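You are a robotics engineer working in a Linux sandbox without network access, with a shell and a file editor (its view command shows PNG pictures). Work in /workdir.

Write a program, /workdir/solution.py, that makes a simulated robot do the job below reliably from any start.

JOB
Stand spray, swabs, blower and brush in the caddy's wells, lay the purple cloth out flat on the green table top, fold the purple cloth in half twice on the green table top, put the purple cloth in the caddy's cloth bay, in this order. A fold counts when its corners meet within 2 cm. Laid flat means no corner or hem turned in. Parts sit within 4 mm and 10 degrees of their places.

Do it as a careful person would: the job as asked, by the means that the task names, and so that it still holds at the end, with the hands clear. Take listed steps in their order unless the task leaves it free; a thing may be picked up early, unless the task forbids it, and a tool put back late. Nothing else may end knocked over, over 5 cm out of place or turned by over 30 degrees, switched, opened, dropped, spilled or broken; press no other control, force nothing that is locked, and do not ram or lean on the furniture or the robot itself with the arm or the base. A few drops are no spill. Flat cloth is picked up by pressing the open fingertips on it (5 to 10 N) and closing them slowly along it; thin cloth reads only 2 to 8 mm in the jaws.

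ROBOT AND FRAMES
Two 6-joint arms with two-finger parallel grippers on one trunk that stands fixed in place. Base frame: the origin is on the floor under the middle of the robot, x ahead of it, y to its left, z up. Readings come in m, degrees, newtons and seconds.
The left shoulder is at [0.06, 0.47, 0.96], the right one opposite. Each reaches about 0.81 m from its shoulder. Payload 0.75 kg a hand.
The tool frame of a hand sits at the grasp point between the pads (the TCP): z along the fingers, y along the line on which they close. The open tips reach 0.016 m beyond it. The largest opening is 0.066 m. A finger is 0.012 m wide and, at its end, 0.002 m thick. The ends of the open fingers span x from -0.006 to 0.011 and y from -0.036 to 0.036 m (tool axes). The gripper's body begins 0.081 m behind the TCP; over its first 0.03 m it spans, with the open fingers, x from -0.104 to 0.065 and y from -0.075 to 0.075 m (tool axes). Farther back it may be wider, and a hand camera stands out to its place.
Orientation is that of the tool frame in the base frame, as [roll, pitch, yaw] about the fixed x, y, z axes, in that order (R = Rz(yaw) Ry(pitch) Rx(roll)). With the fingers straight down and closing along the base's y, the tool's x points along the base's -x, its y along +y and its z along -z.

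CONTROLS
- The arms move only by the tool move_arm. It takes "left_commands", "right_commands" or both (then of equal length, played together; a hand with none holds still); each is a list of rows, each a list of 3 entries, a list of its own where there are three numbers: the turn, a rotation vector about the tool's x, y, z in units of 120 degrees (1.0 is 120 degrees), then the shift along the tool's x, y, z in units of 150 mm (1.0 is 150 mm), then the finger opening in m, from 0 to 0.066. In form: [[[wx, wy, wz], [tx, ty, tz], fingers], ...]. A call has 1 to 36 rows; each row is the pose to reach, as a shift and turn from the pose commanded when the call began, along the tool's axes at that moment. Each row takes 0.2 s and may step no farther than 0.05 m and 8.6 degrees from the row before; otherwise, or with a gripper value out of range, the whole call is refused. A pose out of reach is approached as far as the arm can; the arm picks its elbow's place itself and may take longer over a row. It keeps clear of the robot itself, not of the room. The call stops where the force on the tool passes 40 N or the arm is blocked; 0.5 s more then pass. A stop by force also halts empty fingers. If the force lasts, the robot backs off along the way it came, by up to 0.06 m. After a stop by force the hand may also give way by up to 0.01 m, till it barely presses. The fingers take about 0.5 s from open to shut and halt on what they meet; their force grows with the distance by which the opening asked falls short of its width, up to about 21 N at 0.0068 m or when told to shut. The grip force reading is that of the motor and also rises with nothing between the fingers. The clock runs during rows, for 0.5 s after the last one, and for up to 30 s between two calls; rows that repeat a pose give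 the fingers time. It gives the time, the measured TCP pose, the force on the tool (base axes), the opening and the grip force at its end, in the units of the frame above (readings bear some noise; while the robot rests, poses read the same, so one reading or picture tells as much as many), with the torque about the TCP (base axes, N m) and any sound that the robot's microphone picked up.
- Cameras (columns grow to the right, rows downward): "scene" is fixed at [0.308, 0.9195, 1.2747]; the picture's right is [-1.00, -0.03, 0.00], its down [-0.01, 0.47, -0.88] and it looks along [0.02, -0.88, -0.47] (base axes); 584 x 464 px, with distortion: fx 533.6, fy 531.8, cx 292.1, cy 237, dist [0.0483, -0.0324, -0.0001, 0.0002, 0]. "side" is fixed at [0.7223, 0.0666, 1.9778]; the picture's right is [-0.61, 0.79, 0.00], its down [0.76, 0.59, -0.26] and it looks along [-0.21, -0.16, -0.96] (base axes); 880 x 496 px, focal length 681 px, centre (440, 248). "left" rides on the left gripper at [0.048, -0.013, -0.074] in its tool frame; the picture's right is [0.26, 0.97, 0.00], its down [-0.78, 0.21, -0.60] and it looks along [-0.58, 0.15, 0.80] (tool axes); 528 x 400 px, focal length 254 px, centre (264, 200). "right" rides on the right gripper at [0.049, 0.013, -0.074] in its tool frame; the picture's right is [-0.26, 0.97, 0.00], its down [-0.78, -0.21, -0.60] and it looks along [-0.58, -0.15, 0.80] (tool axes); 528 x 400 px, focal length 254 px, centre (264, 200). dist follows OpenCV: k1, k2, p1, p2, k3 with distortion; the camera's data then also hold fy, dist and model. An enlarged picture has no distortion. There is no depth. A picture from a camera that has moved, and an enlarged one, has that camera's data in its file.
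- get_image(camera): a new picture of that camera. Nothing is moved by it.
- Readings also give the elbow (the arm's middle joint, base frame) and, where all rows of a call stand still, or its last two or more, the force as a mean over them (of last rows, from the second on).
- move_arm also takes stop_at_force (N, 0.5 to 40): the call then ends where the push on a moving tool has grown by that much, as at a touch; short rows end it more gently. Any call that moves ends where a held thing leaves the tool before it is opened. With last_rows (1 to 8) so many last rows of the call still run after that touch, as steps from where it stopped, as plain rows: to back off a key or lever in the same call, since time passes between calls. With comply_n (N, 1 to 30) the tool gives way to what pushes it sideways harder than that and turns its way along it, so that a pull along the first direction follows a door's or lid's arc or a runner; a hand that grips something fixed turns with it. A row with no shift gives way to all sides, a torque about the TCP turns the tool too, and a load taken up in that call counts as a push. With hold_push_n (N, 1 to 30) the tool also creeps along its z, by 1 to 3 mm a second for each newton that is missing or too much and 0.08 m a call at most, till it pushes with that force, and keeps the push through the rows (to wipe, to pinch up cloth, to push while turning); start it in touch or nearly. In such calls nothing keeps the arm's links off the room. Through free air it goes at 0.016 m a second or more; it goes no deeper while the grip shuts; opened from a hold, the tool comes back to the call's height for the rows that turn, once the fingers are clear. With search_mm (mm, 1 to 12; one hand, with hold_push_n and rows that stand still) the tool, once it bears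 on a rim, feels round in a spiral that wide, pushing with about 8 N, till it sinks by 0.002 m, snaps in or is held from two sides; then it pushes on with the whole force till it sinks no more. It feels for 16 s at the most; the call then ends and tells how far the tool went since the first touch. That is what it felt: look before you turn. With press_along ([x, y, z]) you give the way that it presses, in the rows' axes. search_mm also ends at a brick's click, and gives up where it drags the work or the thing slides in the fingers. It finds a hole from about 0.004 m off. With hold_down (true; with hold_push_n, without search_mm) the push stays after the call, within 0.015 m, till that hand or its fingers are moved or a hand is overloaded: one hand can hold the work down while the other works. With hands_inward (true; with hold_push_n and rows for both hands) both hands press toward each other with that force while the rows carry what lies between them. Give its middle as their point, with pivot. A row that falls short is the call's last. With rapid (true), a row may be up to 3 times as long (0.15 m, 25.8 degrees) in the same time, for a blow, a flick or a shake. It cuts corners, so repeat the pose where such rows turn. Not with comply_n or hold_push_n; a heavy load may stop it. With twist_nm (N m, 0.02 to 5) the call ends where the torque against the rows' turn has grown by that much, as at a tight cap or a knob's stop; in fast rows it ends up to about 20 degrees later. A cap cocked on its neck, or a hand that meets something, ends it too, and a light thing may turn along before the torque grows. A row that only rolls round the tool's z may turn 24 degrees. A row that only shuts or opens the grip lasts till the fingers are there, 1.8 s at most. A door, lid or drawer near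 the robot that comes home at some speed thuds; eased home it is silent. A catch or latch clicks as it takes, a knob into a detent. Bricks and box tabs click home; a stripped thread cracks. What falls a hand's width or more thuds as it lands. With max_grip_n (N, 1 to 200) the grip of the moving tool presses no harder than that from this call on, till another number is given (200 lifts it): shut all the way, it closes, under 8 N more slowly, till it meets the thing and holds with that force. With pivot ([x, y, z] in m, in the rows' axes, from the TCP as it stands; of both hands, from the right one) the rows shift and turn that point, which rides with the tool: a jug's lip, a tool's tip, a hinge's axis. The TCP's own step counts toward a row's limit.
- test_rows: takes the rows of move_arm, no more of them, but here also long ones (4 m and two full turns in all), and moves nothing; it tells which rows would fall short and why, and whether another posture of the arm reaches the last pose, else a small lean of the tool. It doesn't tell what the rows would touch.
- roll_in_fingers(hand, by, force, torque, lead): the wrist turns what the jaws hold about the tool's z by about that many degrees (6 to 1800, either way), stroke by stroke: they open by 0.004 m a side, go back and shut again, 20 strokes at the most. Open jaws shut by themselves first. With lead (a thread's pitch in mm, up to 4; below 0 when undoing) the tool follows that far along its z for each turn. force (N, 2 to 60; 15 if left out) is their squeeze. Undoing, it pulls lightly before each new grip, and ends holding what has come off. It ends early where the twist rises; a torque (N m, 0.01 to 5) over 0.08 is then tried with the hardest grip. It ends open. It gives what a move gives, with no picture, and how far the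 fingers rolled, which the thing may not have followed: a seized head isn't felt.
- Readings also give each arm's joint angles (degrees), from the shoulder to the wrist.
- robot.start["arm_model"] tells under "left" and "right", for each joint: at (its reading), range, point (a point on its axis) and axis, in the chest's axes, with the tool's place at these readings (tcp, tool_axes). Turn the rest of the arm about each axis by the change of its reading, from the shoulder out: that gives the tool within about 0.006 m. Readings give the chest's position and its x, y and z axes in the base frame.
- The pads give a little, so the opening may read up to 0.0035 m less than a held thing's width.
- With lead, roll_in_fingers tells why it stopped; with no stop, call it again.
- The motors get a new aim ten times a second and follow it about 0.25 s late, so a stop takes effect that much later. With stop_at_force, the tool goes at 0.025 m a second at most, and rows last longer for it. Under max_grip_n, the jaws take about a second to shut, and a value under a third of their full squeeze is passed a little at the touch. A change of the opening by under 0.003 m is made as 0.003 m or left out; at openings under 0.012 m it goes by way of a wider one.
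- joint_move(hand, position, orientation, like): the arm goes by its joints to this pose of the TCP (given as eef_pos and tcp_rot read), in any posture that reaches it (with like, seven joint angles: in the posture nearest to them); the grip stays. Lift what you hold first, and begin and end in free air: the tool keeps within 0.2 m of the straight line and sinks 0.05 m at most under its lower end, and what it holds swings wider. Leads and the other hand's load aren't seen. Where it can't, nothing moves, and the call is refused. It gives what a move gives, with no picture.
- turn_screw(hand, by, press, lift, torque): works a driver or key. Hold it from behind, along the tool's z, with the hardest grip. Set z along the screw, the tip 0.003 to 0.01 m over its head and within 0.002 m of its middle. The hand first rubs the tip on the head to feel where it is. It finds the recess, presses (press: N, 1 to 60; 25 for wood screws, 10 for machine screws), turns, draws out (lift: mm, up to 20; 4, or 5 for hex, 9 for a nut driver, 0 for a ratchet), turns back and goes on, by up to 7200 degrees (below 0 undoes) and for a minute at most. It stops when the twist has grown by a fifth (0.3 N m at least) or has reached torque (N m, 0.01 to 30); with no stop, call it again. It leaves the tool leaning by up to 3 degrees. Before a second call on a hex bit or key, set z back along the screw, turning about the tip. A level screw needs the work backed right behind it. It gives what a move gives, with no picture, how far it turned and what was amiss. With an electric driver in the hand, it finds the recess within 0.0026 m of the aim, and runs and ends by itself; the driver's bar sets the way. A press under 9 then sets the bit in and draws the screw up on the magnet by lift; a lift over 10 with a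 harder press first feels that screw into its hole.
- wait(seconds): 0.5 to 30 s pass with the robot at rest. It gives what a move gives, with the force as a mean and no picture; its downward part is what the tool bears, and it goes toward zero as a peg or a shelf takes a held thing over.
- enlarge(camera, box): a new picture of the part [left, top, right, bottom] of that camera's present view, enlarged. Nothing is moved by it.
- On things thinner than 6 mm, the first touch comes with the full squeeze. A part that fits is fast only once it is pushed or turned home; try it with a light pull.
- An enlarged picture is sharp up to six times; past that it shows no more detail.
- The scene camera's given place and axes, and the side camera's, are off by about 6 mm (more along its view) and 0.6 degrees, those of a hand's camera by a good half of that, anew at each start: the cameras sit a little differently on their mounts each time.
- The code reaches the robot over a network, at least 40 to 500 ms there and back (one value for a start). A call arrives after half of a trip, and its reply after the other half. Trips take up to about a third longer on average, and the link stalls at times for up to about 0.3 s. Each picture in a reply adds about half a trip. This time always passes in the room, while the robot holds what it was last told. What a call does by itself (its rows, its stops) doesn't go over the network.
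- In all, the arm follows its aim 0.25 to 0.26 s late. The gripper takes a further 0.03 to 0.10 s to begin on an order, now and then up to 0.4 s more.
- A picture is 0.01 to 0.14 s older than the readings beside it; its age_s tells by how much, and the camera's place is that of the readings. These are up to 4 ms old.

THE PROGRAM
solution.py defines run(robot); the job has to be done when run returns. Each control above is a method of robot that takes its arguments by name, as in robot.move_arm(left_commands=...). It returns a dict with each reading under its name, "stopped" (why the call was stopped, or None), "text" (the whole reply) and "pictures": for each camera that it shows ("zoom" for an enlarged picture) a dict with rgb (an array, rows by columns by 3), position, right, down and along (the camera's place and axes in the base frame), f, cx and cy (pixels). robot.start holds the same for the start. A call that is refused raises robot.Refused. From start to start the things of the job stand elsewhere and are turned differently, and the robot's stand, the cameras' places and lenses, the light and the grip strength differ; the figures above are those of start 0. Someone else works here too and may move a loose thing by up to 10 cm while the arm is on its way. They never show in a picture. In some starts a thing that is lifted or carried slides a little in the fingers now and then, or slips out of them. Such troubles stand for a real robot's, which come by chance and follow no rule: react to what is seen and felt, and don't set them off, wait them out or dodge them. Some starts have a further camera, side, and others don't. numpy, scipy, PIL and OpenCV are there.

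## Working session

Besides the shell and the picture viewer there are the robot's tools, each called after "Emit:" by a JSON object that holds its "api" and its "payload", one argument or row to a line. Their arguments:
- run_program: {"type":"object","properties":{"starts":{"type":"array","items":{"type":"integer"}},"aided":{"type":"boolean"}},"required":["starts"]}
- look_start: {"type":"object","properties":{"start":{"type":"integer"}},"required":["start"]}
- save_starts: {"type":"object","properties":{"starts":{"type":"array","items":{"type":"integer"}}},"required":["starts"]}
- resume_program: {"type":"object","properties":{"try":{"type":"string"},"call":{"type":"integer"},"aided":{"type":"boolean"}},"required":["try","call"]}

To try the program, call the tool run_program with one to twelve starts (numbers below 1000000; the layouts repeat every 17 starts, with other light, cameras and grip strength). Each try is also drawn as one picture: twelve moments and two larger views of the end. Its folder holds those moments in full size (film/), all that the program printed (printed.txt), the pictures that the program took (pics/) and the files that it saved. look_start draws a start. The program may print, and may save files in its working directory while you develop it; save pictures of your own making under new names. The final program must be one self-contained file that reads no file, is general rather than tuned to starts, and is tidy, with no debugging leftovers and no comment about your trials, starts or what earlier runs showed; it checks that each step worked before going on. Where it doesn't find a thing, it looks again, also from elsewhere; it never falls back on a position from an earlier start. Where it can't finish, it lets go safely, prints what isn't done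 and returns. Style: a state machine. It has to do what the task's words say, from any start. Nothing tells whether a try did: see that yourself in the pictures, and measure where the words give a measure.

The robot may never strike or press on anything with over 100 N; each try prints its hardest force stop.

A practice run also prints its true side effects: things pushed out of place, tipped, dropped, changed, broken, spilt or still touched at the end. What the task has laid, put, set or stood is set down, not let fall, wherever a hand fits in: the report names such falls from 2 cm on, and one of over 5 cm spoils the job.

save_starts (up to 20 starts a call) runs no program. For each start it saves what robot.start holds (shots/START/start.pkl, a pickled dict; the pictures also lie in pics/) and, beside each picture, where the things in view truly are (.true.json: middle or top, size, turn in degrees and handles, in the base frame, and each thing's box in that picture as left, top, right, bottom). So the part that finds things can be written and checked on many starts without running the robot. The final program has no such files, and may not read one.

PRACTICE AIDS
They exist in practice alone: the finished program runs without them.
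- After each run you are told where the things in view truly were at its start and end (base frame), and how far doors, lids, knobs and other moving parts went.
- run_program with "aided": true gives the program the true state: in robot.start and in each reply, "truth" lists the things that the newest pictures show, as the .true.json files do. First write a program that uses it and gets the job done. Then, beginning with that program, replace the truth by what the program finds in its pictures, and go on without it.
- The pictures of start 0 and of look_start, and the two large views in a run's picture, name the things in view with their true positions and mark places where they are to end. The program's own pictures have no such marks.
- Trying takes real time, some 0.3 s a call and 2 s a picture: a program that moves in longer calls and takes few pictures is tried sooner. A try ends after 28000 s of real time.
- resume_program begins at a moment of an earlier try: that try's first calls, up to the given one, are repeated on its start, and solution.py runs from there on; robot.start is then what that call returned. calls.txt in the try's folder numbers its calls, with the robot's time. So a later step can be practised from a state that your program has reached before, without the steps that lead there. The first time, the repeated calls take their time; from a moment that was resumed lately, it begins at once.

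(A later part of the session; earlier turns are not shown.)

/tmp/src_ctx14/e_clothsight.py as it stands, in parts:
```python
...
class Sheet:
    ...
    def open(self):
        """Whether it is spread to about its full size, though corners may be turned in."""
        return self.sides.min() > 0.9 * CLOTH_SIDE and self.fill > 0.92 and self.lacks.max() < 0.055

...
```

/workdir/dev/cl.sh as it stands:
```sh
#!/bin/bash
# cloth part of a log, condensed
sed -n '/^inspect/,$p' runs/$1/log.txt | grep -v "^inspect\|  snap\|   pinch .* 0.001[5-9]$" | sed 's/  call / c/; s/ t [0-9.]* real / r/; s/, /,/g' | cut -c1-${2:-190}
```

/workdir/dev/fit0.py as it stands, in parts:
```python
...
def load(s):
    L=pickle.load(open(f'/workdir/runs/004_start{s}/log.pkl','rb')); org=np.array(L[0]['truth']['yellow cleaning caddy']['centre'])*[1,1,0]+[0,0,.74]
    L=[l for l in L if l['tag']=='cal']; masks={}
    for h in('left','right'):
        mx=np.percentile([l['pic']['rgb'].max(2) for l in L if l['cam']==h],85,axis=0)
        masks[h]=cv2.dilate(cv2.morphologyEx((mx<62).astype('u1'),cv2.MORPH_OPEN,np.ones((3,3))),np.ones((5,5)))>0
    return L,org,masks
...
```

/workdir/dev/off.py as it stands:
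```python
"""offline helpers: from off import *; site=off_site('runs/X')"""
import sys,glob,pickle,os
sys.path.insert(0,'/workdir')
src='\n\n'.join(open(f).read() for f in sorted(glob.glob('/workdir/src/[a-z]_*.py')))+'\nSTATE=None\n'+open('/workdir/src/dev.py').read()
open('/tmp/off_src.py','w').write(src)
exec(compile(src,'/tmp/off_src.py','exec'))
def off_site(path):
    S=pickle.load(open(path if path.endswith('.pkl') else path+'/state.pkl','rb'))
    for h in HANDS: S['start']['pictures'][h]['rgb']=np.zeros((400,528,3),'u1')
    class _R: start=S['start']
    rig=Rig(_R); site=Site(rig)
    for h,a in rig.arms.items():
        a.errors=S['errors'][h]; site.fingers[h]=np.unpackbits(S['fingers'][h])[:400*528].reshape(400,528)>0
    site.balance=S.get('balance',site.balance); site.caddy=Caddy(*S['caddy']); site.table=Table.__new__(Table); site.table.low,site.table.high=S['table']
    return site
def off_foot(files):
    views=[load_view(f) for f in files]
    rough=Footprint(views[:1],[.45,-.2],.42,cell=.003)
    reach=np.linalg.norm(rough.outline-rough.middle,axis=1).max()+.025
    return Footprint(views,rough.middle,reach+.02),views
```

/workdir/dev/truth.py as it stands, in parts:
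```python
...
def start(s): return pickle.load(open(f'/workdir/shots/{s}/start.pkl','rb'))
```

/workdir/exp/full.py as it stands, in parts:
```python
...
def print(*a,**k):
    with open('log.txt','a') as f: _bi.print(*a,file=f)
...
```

```bash
cd /workdir && cat dev/t_spread.py; cat dev/fake.py | head -80; python - <<'E'
import pickle
s=pickle.load(open('shots/0/start.pkl','rb')); print(s['arm_model']['left']['range'])
E
```

```text
import sys; sys.path.insert(0,'/workdir/dev')
from fake import *
import time
def square(site,o,ang=0,S=.303):
    fp=Footprint.__new__(Footprint); c=o+np.array([S/2,-S/2]); half=.25
    fp.cell=.001; fp.origin=c-half; g=np.arange(500)*.001; P=np.stack(np.broadcast_arrays(fp.origin[0]+g[None],fp.origin[1]+g[:,None]),-1)-c
    fp.mask=(abs(P@direction(ang))<S/2)&(abs(P@direction(ang+90))<S/2); fp.layers=np.float32([fp.mask]*2); fp.seen=np.ones((2,500,500),bool); fp.pictures=[np.ones((500,500,3),'f')*100]*2
    contour=max(cv2.findContours(np.uint8(fp.mask),cv2.RETR_EXTERNAL,cv2.CHAIN_APPROX_NONE)[0],key=len); fp.outline=fp.evenly(fp.origin+contour[:,0]*.001); fp.middle=c; fp.found=True; fp.area=S*S; fp.known=fp.seen[0]
    return fp
def layout(k):
    site=off_site('/workdir/states/%d.pkl'%{14:12,6:12,1:4}.get(k,k))
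    d={14:(-.05,0),6:(0,-.05),1:(0,-.05)}.get(k,(0,0))
    site.table.low=site.table.low+d; site.table.high=site.table.high+d; site.caddy=Caddy(*(site.caddy.place+[*d,0]))
    for n in SHAPES: site.things[n]=Thing(n,site.caddy.well(n,Caddy.FLOOR_Z))
    return site
if __name__=='__main__':
  for k in map(int,sys.argv[1:]):
    site=layout(k); fake(site); H=ClothHands(site); S=Spreader(H); H.stretch=lambda:.28
    print('==== layout',k,site.table.low,site.caddy.place); t=time.time()
    try: S.open_out(square(site,np.array([S.edge+.02,S.lane+.011])))
    except Trouble as e: print('TROUBLE',e)
    print('cpu %.1f'%(time.time()-t))
from off import *
def fake(site,verbose=True):
    def send(rows,**o):
        for n,l in rows.items():
            a=site.arms[n]
            for p,_ in l[::2]:
                q=a.solve(a.correction(a.q)@p,a.q); a.q=a.q if q is None else q
            a.aim,a.opening=l[-1]; a.read=a.aim; q=a.solve(a.correction(a.q)@a.aim,a.q); a.q=a.q if q is None else q; a.width=.0025 if a.opening==0 else a.opening
        if len(rows)>1 and verbose: print('send',{n:(len(l),site.arms[n].pose.tip.round(3).tolist(),round(lean_and_yaw(l[-1][0].R)[1]),round(np.degrees(norm(lean_and_yaw(l[-1][0].R)[0])))) for n,l in rows.items()})
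        return None
    site.rig.send=send; DEV.fixed={}
[[-175.0, 175.0], [-104.0, 70.0], [0.0, 0.0], [2.0, 178.0], [-175.0, 175.0], [-105.0, 126.0], [-175.0, 175.0]]
```

```bash
cd /workdir && cat dev/off.py dev/scans.py dev/t_pairs.py dev/t_why.py; for s in 23 30 25; do dev/cl.sh 077_start$s 150 | head -24; echo; done
```

```text
"""offline helpers: from off import *; site=off_site('runs/X')"""
import sys,glob,pickle,os
sys.path.insert(0,'/workdir')
src='\n\n'.join(open(f).read() for f in sorted(glob.glob('/workdir/src/[a-z]_*.py')))+'\nSTATE=None\n'+open('/workdir/src/dev.py').read()
open('/tmp/off_src.py','w').write(src)
exec(compile(src,'/tmp/off_src.py','exec'))
def off_site(path):
    S=pickle.load(open(path if path.endswith('.pkl') else path+'/state.pkl','rb'))
    for h in HANDS: S['start']['pictures'][h]['rgb']=np.zeros((400,528,3),'u1')
    class _R: start=S['start']
    rig=Rig(_R); site=Site(rig)
    for h,a in rig.arms.items():
        a.errors=S['errors'][h]; site.fingers[h]=np.unpackbits(S['fingers'][h])[:400*528].reshape(400,528)>0
    site.balance=S.get('balance',site.balance); site.caddy=Caddy(*S['caddy']); site.table=Table.__new__(Table); site.table.low,site.table.high=S['table']
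    return site
def off_foot(files):
    views=[load_view(f) for f in files]
    rough=Footprint(views[:1],[.45,-.2],.42,cell=.003)
    reach=np.linalg.norm(rough.outline-rough.middle,axis=1).max()+.025
    return Footprint(views,rough.middle,reach+.02),views
"""all cloth scans of some runs: scans(globs) yields (name, site, footprint, true corners in my frame)"""
import sys; sys.path.insert(0,'/workdir/dev')
from off import *
def scans(pattern,lo=0,hi=9,only=None):
    for r in sorted(glob.glob(pattern)):
        if not os.path.exists(r+'/state.pkl'): continue
        site=off_site(r); files=sorted(glob.glob(r+'/v*_scan.pkl')); groups=[]
        for n in SHAPES: site.things[n]=Thing(n,site.caddy.well(n,Caddy.FLOOR_Z))
        for i in range(0,len(files)-2,3):
            if only is not None and i//3 not in only: continue
            cache='/tmp/sc/%s_%d.pkl'%(os.path.basename(r),i//3); os.makedirs('/tmp/sc',exist_ok=True)
            fp,views=off_foot(files[i:i+3])
            if not fp.found or not lo<=fp.area/.0961<=hi: continue
            DEV.truth=views[-1].d['truth']; t=DEV.truth.get('purple cloth')
            yield '%s:%d'%(os.path.basename(r).replace('start',''),i//3),site,fp,None if not t else DEV.mine(site,t['own_corners'])
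def draw(name,fp,true,marks=(),size=300,half=.2,poly=None):
    im=np.clip(np.where(fp.seen[0][...,None],fp.pictures[0],fp.pictures[-1])*1.3,0,255).astype('u1')
    k=size/(2*half); g=np.linspace(half,-half,size); P=np.stack(np.broadcast_arrays(fp.middle[0]+g[:,None],fp.middle[1]+g[None]),-1)
    im=np.ascontiguousarray(np.stack([fp.read(im[...,c],P) for c in range(3)],-1).astype('u1'))
    px=lambda p:(int((half-(p[1]-fp.middle[1]))*k),int((half-(p[0]-fp.middle[0]))*k))
    for p,b in list(zip(fp.outline,fp.blur))[::3]: cv2.circle(im,px(p),1,(255,255,255) if b<.003 else (255,128,0) if b<.006 else (255,0,0),-1)
    if poly is not None: cv2.polylines(im,[np.array([px(p) for p in poly])],True,(90,90,90),1)
    for i,p in enumerate([] if true is None else true): cv2.circle(im,px(p),4,(255,255,0),1); cv2.putText(im,str(i),(px(p)[0]+5,px(p)[1]+14),0,.5,(0,0,0),2)
    for c in fp.corners:
        if c.quality>.1: cv2.putText(im,'%d'%(c.quality*100),(px(c.tip)[0]-10,px(c.tip)[1]-5),0,.38,(255,0,0),1)
    for a,b in marks: cv2.arrowedLine(im,px(a),px(b),(0,255,255),2,tipLength=.07)
    cv2.putText(im,'%s %.2f'%(name,fp.area/.0961),(2,12),0,.42,(0,0,0),1); return im
def sheet_of(ims,cols,path='/workdir/dev/m.png'):
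    ims=ims+[0*ims[0]]*(-len(ims)%cols); cv2.imwrite(path,np.vstack([np.hstack(ims[i:i+cols]) for i in range(0,len(ims),cols)])[...,::-1])
if __name__=='__main__':
    sheet_of([draw(n,fp,t) for n,s,fp,t in scans(sys.argv[1],only=eval(sys.argv[2]))],6)
import sys,time; sys.path.insert(0,'/workdir/dev')
from scans import *
from fake import fake
ims=[]
for pat in sys.argv[3:]:
  for n,s,fp,t in scans(pat,lo=float(sys.argv[1]),hi=float(sys.argv[2])):
    sh=Sheet(fp)
    if .9<sh.fill<1.05 and fp.area<.53*.0961 and min(sh.sides)<.18: continue
    fake(s,False); H=ClothHands(s); S=Spreader(H); t0=time.time(); out=[]
    w=lambda c:'#%d+%d'%(np.linalg.norm(t[:,:2]-c.tip,axis=1).argmin(),1e3*np.linalg.norm(t[:,:2]-c.tip,axis=1).min())
    pick=None
    for a,b in S.choose_pairs(fp):
        ok=S.plan_pinches(a,b) is not None; by=None if ok else S.shift_for(fp,(a,b))
        out.append('%s,%s %s'%(w(a),w(b),'OK' if ok else by))
        if ok or by is not None: pick=(a.tip,b.tip); break
    print(n,'edge %.2f'%S.edge,' | '.join(out),'cpu %.1f'%(time.time()-t0),flush=True)
    ims.append(draw(n,fp,t,marks=[pick] if pick else [],size=180,half=.21))
sheet_of(ims[:70],10)
import sys,time; sys.path.insert(0,'/workdir/dev')
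from scans import *
from fake import fake
for pat,k in (('runs/051_start2',2),('runs/051_start0',11),('runs/051_start2',3),('runs/051_start1',1)):
  for n,s,fp,t in scans(pat,only=[k]):
    fake(s,False); H=ClothHands(s); S=Spreader(H); a,b=S.choose_pairs(fp)[0]
    print(n,'edge %.3f wall %.3f'%(S.edge,S.wall),a.tip,b.tip,heading(a.inward),heading(b.inward),a.quality,b.quality,'min x',fp.outline[:,0].min())
    for dx in (-.04,-.02,0,.02):
        row=''
        for dy in np.arange(.06,-.17,-.02):
            c=[Corner(c.tip+(dx,dy),c.inward,c.quality) for c in (a,b)]
            way=heading(b.tip-a.tip)
            l=next(H.pinches('left',c[0],way,45),None); r=next(H.pinches('right',c[1],way,45),None)
            row+=' OK' if S.plan_pinches(*c) else ' '+('l' if l is None else '.')+('r' if r is None else '.')
        print('  %+.2f'%dx,row)
   scan d000 area 0.20  open 0.21 [[435,-244,1],[421,-341,1],[451,-510,1],[501,-339,1]]
spread c167 r7.2
   pair #3+2 q0.13 #2+3 q0.76 False
   shift [-0.12  0.24]
   scan d001 area 0.23  open 0.24 [[312,-1,1],[303,-102,1],[315,-271,1],[381,-105,2]]
spread c180 r8.4
   pair #0+3 q0.64 #3+68 q0.00 True
   pinch left [ 0.293 -0.022] yaw -58 lean 10 0.0022
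   pinch right [ 0.394 -0.167] yaw -55 lean 10 0.002
   stretch 0.280 0.296
   laid False short 0.072 t 335.2
   scan d004 area 0.76  open 0.75 [[555,-55,2],[305,-155,1],[382,-444,1],[483,-349,1]]
     sheet [314,277,303,212] fill 0.99 lacks [12,-9,12,2] raised [5,0,1,1] at [376,-439] pairs [139,263,270,299,303,426]
spread c221 r13.5
   pair #1+1 q0.06 #0+8 q0.04 False
   pair #2+5 q0.96 #3+80 q0.03 False
   pair #0+8 q0.04 #3+80 q0.03 False
   shift [-0.04  0.  ]
   scan d005 area 0.82  open 0.8 [[552,-62,1],[268,-155,1],[350,-448,1],[479,-349,1]]
     sheet [308,310,309,246] fill 0.93 lacks [35,3,14,2] raised [5,0,1,1] at [344,-443] pairs [163,287,297,299,305,436]
spread c233 r14.5
   pair #1+1 q0.05 #0+0 q0.24 False
   pair #2+5 q0.97 #3+55 q0.00 False
   pair #0+0 q0.24 #3+55 q0.00 False

   scan d000 area 0.20  open 0.22 [[563,-77,1],[550,-153,1],[530,-300,1],[636,-167,1]]
spread c154 r7.0
   pair #0+2 q0.55 #3+36 q0.04 False
   shift [-0.1415  0.0938]
   scan d001 area 0.21  open 0.22 [[420,20,2],[409,-54,1],[392,-202,1],[495,-76,1]]
spread c167 r8.4
   pair #0+1 q0.42 #3+49 q0.00 True
   pinch left [ 0.404 -0.005] yaw -56 lean 0 0.0024
   pinch right [ 0.494 -0.125] yaw -53 lean 20 0.0027
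   stretch 0.287 0.300
   laid False short 0.120 t 332.1
   scan d004 area 0.73  open 0.72 [[666,-6,2],[391,-112,2],[448,-357,3],[568,-288,1]]
     sheet [327,288,254,222] fill 0.97 lacks [30,0,3,0] raised [2,3,2,3] at [451,-355] pairs [138,249,251,295,299,414]
spread c208 r14.2
   pair #1+2 q0.62 #0+2 q0.03 False
   pair #2+5 q0.31 #3+77 q0.00 False
   pair #0+2 q0.03 #3+77 q0.00 False
   pair #0+2 q0.03 #2+5 q0.31 False
   pair #1+2 q0.62 #2+5 q0.31 True
   pinch left [ 0.422 -0.116] yaw -74 lean 37 0.0024
   pinch right [ 0.477 -0.34 ] yaw 97 lean 0 0.0014
   stretch 0.268 0.275
   laid True short 0.120 t 443.0
   scan d007 area 0.88  open 0.86 [[378,4,1],[626,-10,5],[621,-311,2],[371,-301,1]]

   scan d000 area 0.23  open 0.27 [[638,-183,1],[604,-268,1],[594,-415,1],[700,-302,2]]
spread c192 r8.0
   pair #0+6 q0.01 #3+52 q0.00 False
   shift [-0.23  0.16]
   scan d001 area 0.26  open 0.28 [[409,-18,1],[373,-104,0],[407,-274,1],[475,-136,2]]
spread c205 r9.2
   pair #0+4 q0.06 #3+58 q0.01 True
   stretch 0.159 0.161
   laid False short 0.180 t 349.4
   scan d004 area 0.79  open 0.78 [[418,-48,1],[309,-162,-46],[482,-379,1],[580,-171,1]]
     sheet [320,294,303,278] fill 0.85 lacks [52,59,46,-2] raised [6,0,11,1] at [493,-375] pairs [165,203,230,275,281,337]
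spread c242 r14.5
   shift [0.0697 0.    ]
   scan d005 area 0.79  open 0.78 [[475,-59,1],[342,-178,1],[562,-382,1],[633,-170,1]]
     sheet [322,310,302,255] fill 0.87 lacks [39,80,6,-2] raised [7,2,5,1] at [345,-177] pairs [179,193,224,291,300,335]
spread c256 r15.1
   pair #1+7 q0.30 #3+106 q0.00 False
   pair #1+7 q0.30 #2+7 q0.94 True
   pinch right [ 0.58  -0.353] yaw -45 lean 0 0.001
   pinch right [ 0.58  -0.353] yaw -45 lean 0 0.001
   stretch 0.283 0.284
   laid True short 0.180 t 494.8
   scan d008 area 0.78  open 0.76 [[344,-135,1],[570,-70,10],[595,-349,1],[415,-387,1]]
     sheet [320,293,261,239] fill 0.98 lacks [2,22,-1,0] raised [5,4,5,4] at [430,-388] pairs [184,236,262,280,330,353]
```

```bash
cd /workdir && for s in 18 19 20 22; do sed -n '/^check_wells/,$p' runs/077_start$s/log.txt | head -16 | cut -c1-170; echo; done; grep -n "seated?" runs/077_start*/log.txt | awk '{print $3}' | sort -n | head -20 | tr '\n' ' '; cat src/b_things.py | sed -n 1,276p
```

```text
check_wells  call 416 t 766.2 real 31.9
   seated? 0.01 [ 1.3 -0.9  0.3] 0.0 true [  0   0 -18] 0
   seated? 0.31 [-1.1 -0.1  1.7] 0.0 true [ -1   0 -18] 0
   seated? 0.46 [-0.7  0.7  1.4] 0.0 true [ -1   0 -18] 0
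   seated? 0.41 [ 1.8 -0.6 -5.2] 0.0 true [  0   1 -18] 0
   seated? 0.0 [0. 0. 0.] 0.0 true [  0   0 -18] 0
   seated? 0.33 [ 5.2 -5.  -5.3] 0.0 true [  0   0 -18] 0
next_thing  call 422 t 778.2 real 32.1
seek spray call 422 t 778.2 real 32.1
   notice 
   notice 
   notice 
   notice 
   notice 
   notice 
   notice 

check_wells  call 460 t 802.8 real 33.0
   seated? 0.0 [0. 0. 0.] 0.0 true [  0  -1 -18] 0
   seated? 0.38 [-1.2  0.2  1.7] 0.0 true [  0  -1 -18] 0
   seated? 0.38 [-1.4  0.   2.4] 0.0 true [  0  -1 -18] 0
   seated? 0.37 [ 0.2 -0.2 -3.5] 0.0 true [ -1   1 -18] 0
   seated? 0.0 [0. 0. 0.] 0.0 true [  0  -1 -18] 0
   seated? 0.36 [ 5.8 -3.9 -5.2] 0.0 true [  0  -1 -18] 0
next_thing  call 466 t 813.8 real 33.2
seek spray call 466 t 813.8 real 33.2
   notice 
   notice 
   notice 
   notice 
   notice 
   notice 
   notice 

check_wells  call 352 t 674.5 real 28.1
   seated? 0.0 [0. 0. 0.] 0.0 true [  1  -1 -18] 0
   seated? 0.2 [-1.2  0.2  1.2] 0.0 true [  0  -1 -18] 0
   seated? 0.41 [-0.  -0.3  1.8] 0.0 true [  0  -1 -18] 0
   seated? 0.41 [ 2.1 -1.7 -5.2] 0.0 true [  1  -1 -18] 0
   seated? 0.0 [0. 0. 0.] 0.0 true [  1  -1 -18] 0
   seated? 0.27 [ 5.4 -3.9 -5.4] 0.0 true [  1  -1 -18] 0
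next_thing  call 358 t 687.0 real 28.3
seek spray call 358 t 687.0 real 28.3
   notice 
   notice 
   notice 
   notice 
   notice 
   notice spray 0.24 [ 4  1 -4]
   seek [(np.float64(0.24), 0)] [(np.float64(0.49), 0)]

check_wells  call 473 t 911.8 real 45.5
   seated? 0.0 [0. 0. 0.] 0.0 true [  0  -1 -18] 0
   seated? 0.37 [-0.1 -0.5  0.6] 0.0 true [  1  -1 -18] 0
   seated? 0.37 [-1.1  0.2  1.6] 0.0 true [ -1  -1 -18] 0
   seated? 0.33 [ 0.9 -0.9 -4.5] 0.0 true [ -1  -1 -18] 0
   seated? 0.0 [0. 0. 0.] 0.0 true [  0  -1 -18] 0
   seated? 0.2 [ 3.9 -2.9 -3.2] 0.0 true [  0  -1 -18] 0
next_thing  call 479 t 923.9 real 45.8
finish  call 479 t 923.9 real 45.8
END done

0.0 0.0 0.0 0.0 0.0 0.0 0.0 0.01 0.2 0.2 0.27 0.31 0.31 0.32 0.32 0.33 0.33 0.33 0.33 0.34 # ------------------------------------------------------------------ the four things

TABLE_TINT = np.array([0.29, 0.40, 0.31])
# red and green share, and brightness beside the table's, once the picture is balanced on the table
PAINTS = {"table": (0.29, 0.40, 0.9), "blue": (0.215, 0.36, 0.95), "red": (0.6, 0.21, 0.6),
          "green": (0.225, 0.48, 0.7), "brown": (0.43, 0.355, 0.55), "white": (0.325, 0.355, 1.15),
          "dark": (0.33, 0.35, 0.3), "yellow": (0.48, 0.4, 1.0), "purple": (0.33, 0.24, 0.8)}
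# the same for some of them in shade or glare
ODD_LIGHT = {"brown": (0.385, 0.38, 0.34), "blue": (0.215, 0.365, 0.5), "red": (0.55, 0.245, 0.32),
             "green": (0.245, 0.455, 1.05)}


def paints_of(view):
    """The number of the paint that each pixel shows; hidden pixels have a number of their own."""
    if view.paints is None:
        f = cv2.GaussianBlur(view.rgb.astype(np.float32), (0, 0), 0.7) * view.balance + 0.005
        total = f.sum(2)
        red, green, light = f[..., 0] / total, f[..., 1] / total, np.log(np.maximum(total, 0.25))
        trust = np.clip(total / 0.35, 0, 1) ** 2
        misses = [trust * (((red - r) / 0.028) ** 2 + ((green - g) / 0.02) ** 2) + ((light - np.log(v)) / 0.3) ** 2
                  for r, g, v in [*PAINTS.values(), *ODD_LIGHT.values()]]
        view.paints = np.uint8([list(PAINTS).index(name) for name in [*PAINTS, *ODD_LIGHT]])[np.argmin(misses, 0)]
    return np.where(view.hidden, np.uint8(len(PAINTS)), view.paints)


class Shape:
    """A body of revolution. Its rings run from the foot up: height and radius in mm, and the paints above."""

    def __init__(self, key, key_z, rings):
        self.key, self.key_z = key, key_z
        self.z, self.r = np.array([ring[:2] for ring in rings], float).T / 1000
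        self.paints = [ring[2].split() for ring in rings[:-1]]
        self.plain = np.array([len(paints) < 2 for paints in self.paints])
        self.height = self.z[-1]
        circle = np.c_[direction(np.arange(0, 360, 12)).T, np.zeros(30)]
        self.rings = self.r[:, None, None] * circle + self.z[:, None, None] * UP
        self.levels = np.linspace(0, self.height, 16)
        self.radii = np.array([max(self.radius(z + np.linspace(-0.004, 0.004, 9))) for z in self.levels])
        # by band and paint: whether they match, and what such a pixel counts
        self.matches = np.array([[p in paints for p in [*PAINTS, None]] for paints in self.paints])
        weights = [1.0 if paints == [key] else 0.6 if key in paints else 0.05 * len(paints) for paints in self.paints]
        against = [-0.4 if p == "dark" else -1.0 for p in PAINTS] + [0.0]
        self.gains = np.r_[[np.zeros(len(against))], np.where(self.matches, 1, against) * np.c_[weights]]

    def radius(self, z):
        return np.interp(z, self.z[1:-1], self.r[1:-1], left=0, right=0)

    def outline(self, eye):
        """Its edges as seen from `eye`, in its own frame: points, tangents, ways onto it, bands."""
        dz, dr, parts = np.diff(self.z), np.diff(self.r), []
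        out, facing = norm(eye[:2]), heading(eye)
        level = dz * self.r[:-1] + dr * (eye[2] - self.z[:-1])
        for i in range(len(dz)):
            if dz[i] > 0.002 and abs(level[i]) < dz[i] * out:
                shares = np.arange(0.001, dz[i], 0.002)[:, None] / dz[i]
                for sign in (-1, 1):
                    way = at(direction(facing + sign * np.degrees(np.arccos(level[i] / dz[i] / out))), 0)
                    parts += [(self.r[i] * way + self.z[i] * UP + share * (dr[i] * way + dz[i] * UP),
                               unit(dr[i] * way + dz[i] * UP), -way, i) for share in shares]
            for angle in np.arange(0, 360, 0.14 / self.r[i]) if i else ():
                way = at(direction(facing + angle), 0)
                below, above = dz[i - 1:i + 1] * out * np.cos(np.radians(angle)) > level[i - 1:i + 1]
                if below != above or (above and self.paints[i - 1] != self.paints[i] and self.plain[i - 1:i + 1].all()):
                    band = i if above and not (below and self.paints[i - 1] == [self.key]) else i - 1
                    onto = unit(dr[band] * way + dz[band] * UP) * (1 if band == i else -1)
                    parts.append((self.r[i] * way + self.z[i] * UP, np.cross(UP, way), onto, band))
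        points, tangents, inward, bands = map(np.array, zip(*parts))
        sight = (eye - points) / np.linalg.norm(eye - points, axis=1, keepdims=True)
        ray = points[:, None] + np.arange(0.002, 0.11, 0.002)[:, None] * sight[:, None]
        seen = (np.hypot(ray[..., 0], ray[..., 1]) > self.radius(ray[..., 2]) - 0.0003).all(1)
        return points[seen], tangents[seen], inward[seen], bands[seen]


SHAPES = {
    "spray": Shape("blue", 0.045, [
        (0, 0, "blue"), (0, 17, "blue"), (14, 17, "blue white dark"), (52, 17, "blue"), (67.1, 17, "blue"),
        (72.6, 9, "white"), (85.6, 8.9, "white"), (86.6, 6.4, "white"), (98.8, 6.4, "white"), (100, 5.2, "white"),
        (100, 0, "")]),
    "swabs": Shape("green", 0.068, [
        (0, 0, "white"), (0, 22.2, "white"), (16, 22.2, "white green"), (58, 22.2, "white"), (63.9, 22.4, "green"),
        (64, 22.8, "green"), (73, 22.8, "green"), (74, 21.8, "green"), (74, 0, "")]),
    "blower": Shape("red", 0.043, [
        (0, 0, "red"), (0, 14, "red"), (19.3, 14.1, "red"), (27.4, 20.9, "red"), (40, 24.3, "red"), (49.8, 24.2, "red"),
        (62.3, 19.9, "red"), (72, 8.8, "dark"), (76.4, 8.7, "dark"), (76.5, 4.4, "dark"), (108, 1.8, "dark"),
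        (108, 0, "")]),
    "brush": Shape("brown", 0.027, [
        (0, 0, "brown"), (0, 11, "brown"), (54.6, 11, "brown"), (56.3, 9.5, ""), (74.1, 9.8, "dark"),
        (99.5, 15.3, "dark"), (106, 12.3, "dark"), (106, 0, "")]),
}


def axis_pose(foot, axis):
    """A frame at a thing's foot with z along its axis."""
    axis = unit(axis)
    side = unit(np.cross(np.eye(3)[np.argmin(abs(axis))], axis))
    return Pose(foot, np.c_[side, np.cross(axis, side), axis])


class Thing:
    """One of the four things, at a place. `fit` tells how well the pictures showed it there (0 to 1)."""

    SURE = 0.2

    def __init__(self, name, foot, axis=UP):
        self.name, self.shape = name, SHAPES[name]
        self.foot, self.axis = np.array(foot, float), unit(axis)
        self.pose = axis_pose(self.foot, self.axis)
        self.fit = 0.0

    def moved(self, motion):
        return Thing(self.name, motion.point(self.foot), motion.R @ self.axis)

    def blended(self, other, share):
        return Thing(self.name, self.foot + share * (other.foot - self.foot), self.axis + share * (other.axis - self.axis))

    def along(self, z):
        return self.foot + np.multiply.outer(z, self.axis)

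    @property
    def tilt(self):
        return float(np.degrees(np.arccos(np.clip(self.axis[2], -1, 1))))

    def gap(self, points):
        """The least distance from the points to its surface."""
        local = self.pose.local(points)
        out = np.hypot(local[:, :1], local[:, 1:2]) - self.shape.radii
        over = np.maximum(abs(local[:, 2:] - self.shape.levels) - 0.004, 0)
        return float(np.where(over > 0, np.hypot(np.maximum(out, 0), over), out).min())

    def skin(self):
        ring = np.c_[direction(np.arange(0, 360, 30)).T, np.zeros(12)]
        local = self.shape.radii[::3, None, None] * ring + self.shape.levels[::3, None, None] * UP
        return self.pose.point(local.reshape(-1, 3))

    def drawn(self, view):
        """Its picture: the slices of the view that it covers, and there the number of each pixel's band (0: none)."""
        shape, size = self.shape, view.rgb.shape[1::-1]
        rings = view.project(self.pose.point(shape.rings))
        low, high = (np.int32(np.clip(end, 0, size)) for end in (rings.min((0, 1)) - 1, rings.max((0, 1)) + 2))
        bands = np.zeros((high - low)[::-1], np.uint8)
        if bands.size:
            rings = np.int32(16 * np.clip(rings - low, -3000, 3000))
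            eye = self.pose.local(view.pose.p)[2]
            for i in np.argsort(-abs((shape.z[1:] + shape.z[:-1]) / 2 - eye), kind="stable"):
                cv2.fillConvexPoly(bands, cv2.convexHull(rings[i:i + 2].reshape(-1, 2)), int(i) + 1, shift=4)
        return (slice(low[1], high[1]), slice(low[0], high[0])), bands

    def mask(self, view):
        mask = np.zeros(view.rgb.shape[:2], bool)
        window, bands = self.drawn(view)
        mask[window] = bands > 0
        return mask


class Evidence:
    """Pictures in which one of the things is looked for."""

    def __init__(self, name, views):
        self.name, self.shape, self.views = name, SHAPES[name], views
        self.paints = [paints_of(view) for view in views]

    def pixels(self, thing):
        """How many pixels of each paint the thing's bands would cover."""
        gains, counts = self.shape.gains, 0
        for view, paints in zip(self.views, self.paints):
            window, bands = thing.drawn(view)
            if bands.size:
                bands[cv2.erode(bands, np.ones((3, 3))) == 0] = 0
            counts += np.bincount((bands * np.uint8(gains.shape[1]) + paints[window]).ravel(), minlength=gains.size)
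        return counts.reshape(gains.shape)

    def score(self, thing):
        return float((self.pixels(thing) * self.shape.gains).sum())

    def agreement(self, thing):
        """How well the paints agree with the thing being there: 1 at best, below 0 where they show none."""
        counts, gains = self.pixels(thing), self.shape.gains
        return float((counts * gains).sum() / max(counts[:, :-1].sum(1) @ gains.max(1), 100))

    def sighting(self, k, thing, reach):
        """Finds the thing's edges in one view. Returns their misses as a function, and how many were sought."""
        view = self.views[k]
        local, tangents, inward, bands = self.shape.outline(thing.pose.local(view.pose.p))
        probes = Probes(view, thing.pose.point(local), tangents @ thing.pose.R.T, inward @ thing.pose.R.T, reach)
        strength = np.linalg.norm(probes.slope(np.sqrt(view.rgb * view.balance + np.float32(0.02))), axis=2)
        paints = probes.read(self.paints[k], outside=len(PAINTS), way=cv2.INTER_NEAREST)
        match = ndimage.uniform_filter1d(np.float32(self.shape.matches[bands[:, None], paints]), 4, axis=1)
        within = np.roll(match, -4, 1)
        found, pixels = probes.edges(strength, 0.008, (0.1 + within) * (1.3 - np.roll(match, 4, 1)))
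        found &= within[:, len(probes.s) // 2:].max(1) > 0.3
        local, pixels, normals, was = local[found], pixels[found], probes.normals[found], thing.pose

        def misses(other):
            points = other.foot + local @ was.R.T @ turn(np.cross(was.R[:, 2], other.axis)).T
            return ((view.project(points) - pixels) * normals).sum(1)

        return misses, probes.free.sum()

    def polish(self, make, x, spread):
        """Lets the edges pull make(x) into place. Returns the thing, and how well it then fits."""
        for reach in (9, 6, 4, 2.5, 1.5):
            sightings, was = [self.sighting(k, make(x), reach) for k in range(len(self.views))], x
            x = least_squares(lambda y: np.concatenate([m(make(y)) for m, _ in sightings] + [(y - was) / spread]), x,
                              loss="cauchy", f_scale=reach / 3, x_scale=spread, max_nfev=8).x
        thing = make(x)
        support = sum(np.exp(-misses(thing) ** 2).sum() for misses, _ in sightings)
        thing.fit = support / max(sum(count for _, count in sightings), 30) * max(self.agreement(thing), 0)
        return thing

    def fit(self, make, starts, spread, keep=4):
        """The best of the things make(x), searched from the first start and those that suit the paints best."""
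        starts = np.array(starts, float)
        scores = np.array([self.score(make(x)) for x in starts])
        tried = [i for i in {0, *np.argsort(-scores)[:keep]} if scores[i] > 20]
        return max((self.polish(make, starts[i], np.array(spread)) for i in tried),
                   key=lambda thing: thing.fit, default=make(starts[0]))

    def spots(self, z, table):
        """Where the larger patches of the thing's own paint lie, if they are at this height."""
        spots = []
        for view, paints in zip(self.views, self.paints):
            mask = ndimage.binary_opening(paints == list(PAINTS).index(self.shape.key), np.ones((3, 3)))
            _, _, stats, middles = cv2.connectedComponentsWithStats(np.uint8(mask))
            places = [view.on_plane(middles[1 + i], z)[:2] for i in np.argsort(-stats[1:, cv2.CC_STAT_AREA])]
            spots += [place for place in places if table.inset(place) > -0.01][:5]
        return spots

    def upright(self, spots, z=TABLE_Z, play=0.006):
        """The thing standing at about this height, where it fits best near one of the spots."""
        steps = (-0.016, -0.008, 0, 0.008, 0.016)
        starts = [at(spots[0], 0)] + [at(spot + [a, b], 0) for spot in spots for a in steps for b in steps]
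        return self.fit(lambda x: Thing(self.name, at(x, z + play * np.tanh(x[2]))), starts, [0.004, 0.004, 0.2])

    def standing(self, table, guess=None):
        """The thing upright, at the guess or elsewhere on the table; None if it does not show so."""
        spots = ([] if guess is None else [guess[:2]]) + self.spots(TABLE_Z + self.shape.key_z, table)
        thing = self.upright(spots, play=0.0) if spots else None
        return thing if thing and thing.fit > Thing.SURE else None

    def again(self, thing):
        """The thing where it was thought to be, more exactly; None if it does not show there."""
        found = self.upright([thing.foot[:2]]) if thing.tilt < 1 else self.loose(thing)
        near = norm(found.along(0.04) - thing.along(0.04)) < 0.014
        return found if near and found.fit > 0.6 * Thing.SURE and found.axis @ thing.axis > 0.94 else None

    def lying(self, table):
        """The thing on its side; None if it does not show so."""
        z = TABLE_Z + self.shape.radii[6]

        def make(x):
            axis = at(direction(x[2]), 0)
            return Thing(self.name, at(x, z) - self.shape.key_z * axis, axis)

        starts = [(*spot, yaw) for spot in self.spots(z, table) for yaw in range(0, 360, 10)]
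        thing = self.loose(self.fit(make, starts, [0.004, 0.004, 5])) if starts else None
        return thing if thing and thing.fit > Thing.SURE and 68 < thing.tilt < 116 else None

    def loose(self, guess):
        """The thing near the guess, free to shift and lean."""
        def make(x):
            foot, top = guess.pose.point([x[:3], [x[3], x[4], x[2] + self.shape.height]])
            return Thing(self.name, foot, top - foot)

        return self.fit(make, [np.zeros(5)], [0.003] * 5)

    def held(self, hand, guess):
        """The thing between the pads of a hand, where it may have slid or swung from the guess."""
        foot, axis = hand.local(guess.foot), guess.axis @ hand.R

        def make(x):
            pitch = turn([x[4], x[2], 0])
            return Thing(self.name, pitch @ (foot + x[0] * axis + [x[1], x[3], 0]), pitch @ axis).moved(hand)

        starts = [(a, b, c, 0, 0) for a in np.arange(-0.036, 0.013, 0.004) for b in (-0.004, 0, 0.004)
                  for c in np.arange(-0.48, 0.5, 0.08)]
        return self.fit(make, [np.zeros(5)] + starts, [0.002, 0.001, 0.03, 0.0003, 0.004])
```

```bash
cd /workdir && sed -n 1,135p src/b_caddy.py; cat dev/t_fold.py
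```

```text
# ------------------------------------------------------------------ the caddy and the table

TABLE_Z = 0.74
FINGER_CORNERS = np.array([[0.008, -0.0333, 0.016], [0.008, 0.0333, 0.016]])


def rounded_outline(half_x, half_y, radius, step):
    """Points and outward normals of a rectangle with round corners."""
    points, normals = [], []
    for k, corner in enumerate([(1, 1), (-1, 1), (-1, -1), (1, -1)]):
        for angle in (15, 45, 75):
            normals.append(direction(90 * k + angle))
            points.append(np.multiply(corner, [half_x - radius, half_y - radius]) + radius * normals[-1])
    for side in (-1, 1):
        for y in np.arange(radius + 0.002 - half_y, half_y - radius, step):
            points.append([side * half_x, y])
            normals.append([side, 0])
        for x in np.arange(radius + 0.002 - half_x, half_x - radius, step):
            points.append([x, side * half_y])
            normals.append([0, side])
    return np.array(points), np.array(normals, float)


def top_view(views, masks, xs, ys, z):
    """The mean of the views' masks on a level grid, and how many views see each cell."""
    grid = np.stack(np.broadcast_arrays(xs[None], ys[:, None], z), -1)
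    total = seen = 0
    for view, mask in zip(views, masks):
        total = total + view.sample(mask * ~view.hidden, grid)
        seen = seen + view.sample(~view.hidden, grid)
    return total / np.maximum(seen, 0.5), seen


class Caddy:
    """The yellow tray. Its frame lies on the table under its middle, y toward the wells."""

    HALF = (0.105, 0.17)
    RIM_Z, INSERT_Z, FLOOR_Z = 0.026, 0.022, 0.004
    WALL, DIVIDER_Y, FILLET = 0.0042, 0.0425, 0.009
    WELL_Y = 0.1345
    WELLS = {"spray": (0.0759, 0.0181), "swabs": (0.0269, 0.0232),
             "blower": (-0.0289, 0.015), "brush": (-0.0788, 0.012)}
    BAY, BAY_HALF = (0.0, -0.064), 0.101

    def __init__(self, x, y, yaw):
        self.place = np.array([x, y, yaw])
        self.pose = Pose([x, y, TABLE_Z], turn(UP * yaw))

    def well(self, name, z=INSERT_Z):
        return self.pose.point([self.WELLS[name][0], self.WELL_Y, z])

    def beyond_bay(self, places):
        """How far outside the bay's walls the places lie."""
        return abs(self.pose.local(np.c_[places, np.zeros(len(places))])[:, :2] - self.BAY).max(1) - self.BAY_HALF

    def gap(self, points):
        """How far the points keep from the tray; the bay is hollow."""
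        local = self.pose.local(points)
        outside = np.linalg.norm(np.maximum(abs(local) - [*self.HALF, self.RIM_Z], 0), axis=1)
        wall = (self.BAY_HALF - abs(local[:, :2] - self.BAY)).min(1)
        inside = np.minimum(local[:, 2] - self.FLOOR_Z, np.hypot(wall, np.maximum(local[:, 2] - self.RIM_Z, 0)))
        return np.where(wall > 0, inside, outside).min()

    @classmethod
    def search(cls, views):
        """Finds the caddy roughly, anywhere before the robot."""
        cell = 0.005
        xs, ys = np.arange(-0.05, 1.1, cell), np.arange(-0.9, 0.9, cell)
        yellow = top_view(views, [is_yellow(v.rgb) for v in views], xs, ys, TABLE_Z + 0.02)[0]
        green = top_view(views, [is_green(v.rgb) for v in views], xs, ys, TABLE_Z + 0.02)[0]
        span = np.arange(-45, 46) * cell
        a, b = np.meshgrid(span, span)
        best = (0.0, None)
        for yaw in np.radians(np.arange(0, 360, 4)):
            u, v = a * np.cos(yaw) + b * np.sin(yaw), b * np.cos(yaw) - a * np.sin(yaw)
            inside = (abs(u) < cls.HALF[0]) & (abs(v) < cls.HALF[1])
            around = (abs(u) < cls.HALF[0] + 0.03) & (abs(v) < cls.HALF[1] + 0.03)
            dark = (abs(u) < cls.HALF[0] - cls.WALL) & (v > cls.DIVIDER_Y) & (v < cls.HALF[1] - cls.WALL)
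            score = (cv2.matchTemplate(yellow, np.float32(2 * (inside & ~dark) - 1 * around), cv2.TM_CCORR)
                     + cv2.matchTemplate(green, np.float32(1 * around - 2 * inside), cv2.TM_CCORR))
            j, i = np.unravel_index(score.argmax(), score.shape)
            if score[j, i] > best[0]:
                best = (score[j, i], (xs[i + 45], ys[j + 45], np.radians(wrap(np.degrees(yaw)))))
        return cls(*best[1]) if best[0] * cell ** 2 > 0.018 else None

    def outline(self, eye, wells):
        """Its edges as seen from `eye`, in its own frame: points, ways to the yellow side, weights."""
        eye = self.pose.local(eye)
        step = 0.006 if eye[2] > 0.2 else 0.002
        p, n = rounded_outline(*self.HALF, 0.012, step)
        out = ((eye[:2] - p) * n).sum(1)
        foot, slant = out > 0, np.hypot(out, eye[2])
        inset = np.where(foot, self.FILLET * (1 - eye[2] / slant), 0)
        parts = [(np.c_[p - n * inset[:, None], np.where(foot, self.FILLET * (1 - out / slant), self.RIM_Z)],
                  -n, np.where(foot, 0.3, 1.0))]
        p, n = rounded_outline(self.HALF[0] - self.WALL, self.HALF[1] - self.WALL, 0.008, step)
        x = np.arange(-0.09, 0.091, step)
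        beyond = p[:, 1] > self.DIVIDER_Y + 0.005
        p, n = np.r_[p[beyond], np.c_[x, 0 * x + self.DIVIDER_Y]], np.r_[n[beyond], np.c_[0 * x, 0 * x - 1]]
        wall_seen = ((eye[:2] - p) * n).sum(1) < 0
        parts.append((np.c_[p, np.where(wall_seen, self.INSERT_Z, self.RIM_Z)], n, np.full(len(p), 0.7)))
        n = direction(np.arange(0, 360, 3000 * step)).T
        for name in wells:
            x, radius = self.WELLS[name]
            parts.append((np.c_[[x, self.WELL_Y] + radius * n, np.full(len(n), self.INSERT_Z)], -n, np.ones(len(n))))
        return [np.concatenate(part) for part in zip(*parts)]

    def sighting(self, view, reach, wells):
        """Finds the caddy's edges in a view. Returns a function of a view and a caddy: their misses."""
        f = view.rgb.astype(np.float32)
        feature = f[..., 0] - f[..., 2]
        if reach > 2:
            feature = 400 * np.clip(feature / (f.sum(2) + 5), -0.02, 0.26)
        local, way, weight = self.outline(view.pose.p, wells)
        way = np.c_[way, 0 * weight] @ self.pose.R.T
        probes = Probes(view, self.pose.point(local), np.cross(UP, way), way, reach)
        found, pixels = probes.edges(probes.slope(feature), 4)
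        local, weight, pixels, normals = local[found], weight[found], pixels[found], probes.normals[found]
        return lambda v, caddy: weight * ((v.project(caddy.pose.point(local)) - pixels) * normals).sum(1)

    def align(self, view, wells, rough=True):
        """Moves the view's camera until the caddy's edges fit. Returns the view and the misses, or None."""
        view, x = view.nudged(self.rough_fit(view)) if rough else view, np.zeros(6)
        stages = [(14, 0.004), (9, 0.006), (5, 0.01), (3, 0.02), (1.5, 0.02)]
        for reach, slack in stages if rough else stages[1:]:
            misses = self.sighting(view.nudged(x), reach, wells)
            if len(misses(view, self)) < 50:
                return None
            x = least_squares(lambda y: np.r_[misses(view.nudged(y), self), y[:3] / slack], x, loss="soft_l1",
                              f_scale=reach / 7, x_scale=0.01, max_nfev=25).x
        return (view.nudged(x), misses) if np.median(abs(misses(view.nudged(x), self))) < 0.4 else None

    def refit(self, view, wells):
        """The caddy shifted on the table until its edges fit the view, or None."""
        caddy, stiffness = self, np.array([100, 100, 60])
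import sys; sys.path.insert(0,'/workdir/dev')
from t_spread import *
import traceback as _tb
def rect(o,w,h,ang=0):
    s=Sheet.__new__(Sheet); c=o+np.array([w/2,-h/2]); R=spin(ang)[:2,:2]
    s.corners=c+np.array([[w,h],[-w,h],[-w,-h],[w,-h]])/2@R.T
    s.outline=np.concatenate([np.linspace(s.corners[k],s.corners[(k+1)%4],50) for k in range(4)]); s.misfit=0; s.sides=np.linalg.norm(np.roll(s.corners,-1,0)-s.corners,axis=1)
    s.moved_onto=lambda cloth,by,edge: rect(o+by,w,h,ang); return s
for k in map(int,sys.argv[2:]):
    site=layout(k); fake(site,False); H=ClothHands(site); S=Spreader(H); F=Folder(S); F.far_corner=lambda g,a:g; DEV.ways=1; H.scan=lambda **k:type('C',(),dict(outline=np.zeros((1,2)),area=1));H.make_sure=lambda h:None; DEV.sheet=lambda *a:None; Sheet.__init__=lambda s,c:None; H.middle=np.zeros(2)
    print('==== layout',k,site.table.low,site.caddy.place); t=time.time(); x0=max(S.edge,.25)
    for c,step,sh in (('1',F.fold_once,rect(np.array([x0+.015,S.wall-.026]),.31,.31)),('2',F.fold_again,rect(np.array([x0+.022,S.wall-.025]),.31,.155)),('3',F.stow,rect(np.array([x0+.035,S.wall-.026]),.157,.157))):
        if c not in sys.argv[1]: continue
        site.park('left'); site.park('right'); print('--',step.__name__)
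        try: step(sh)
        except Trouble as e: print("TROUBLE",e); print(*[l for l in _tb.format_exc().splitlines() if "line" in l],sep="\n"); site=layout(k); fake(site,False); H.site=S.site=F.site=site; H.rig=site.rig; H.arms=S.arms=F.arms=site.arms
    print('cpu %.1f'%(time.time()-t))
```

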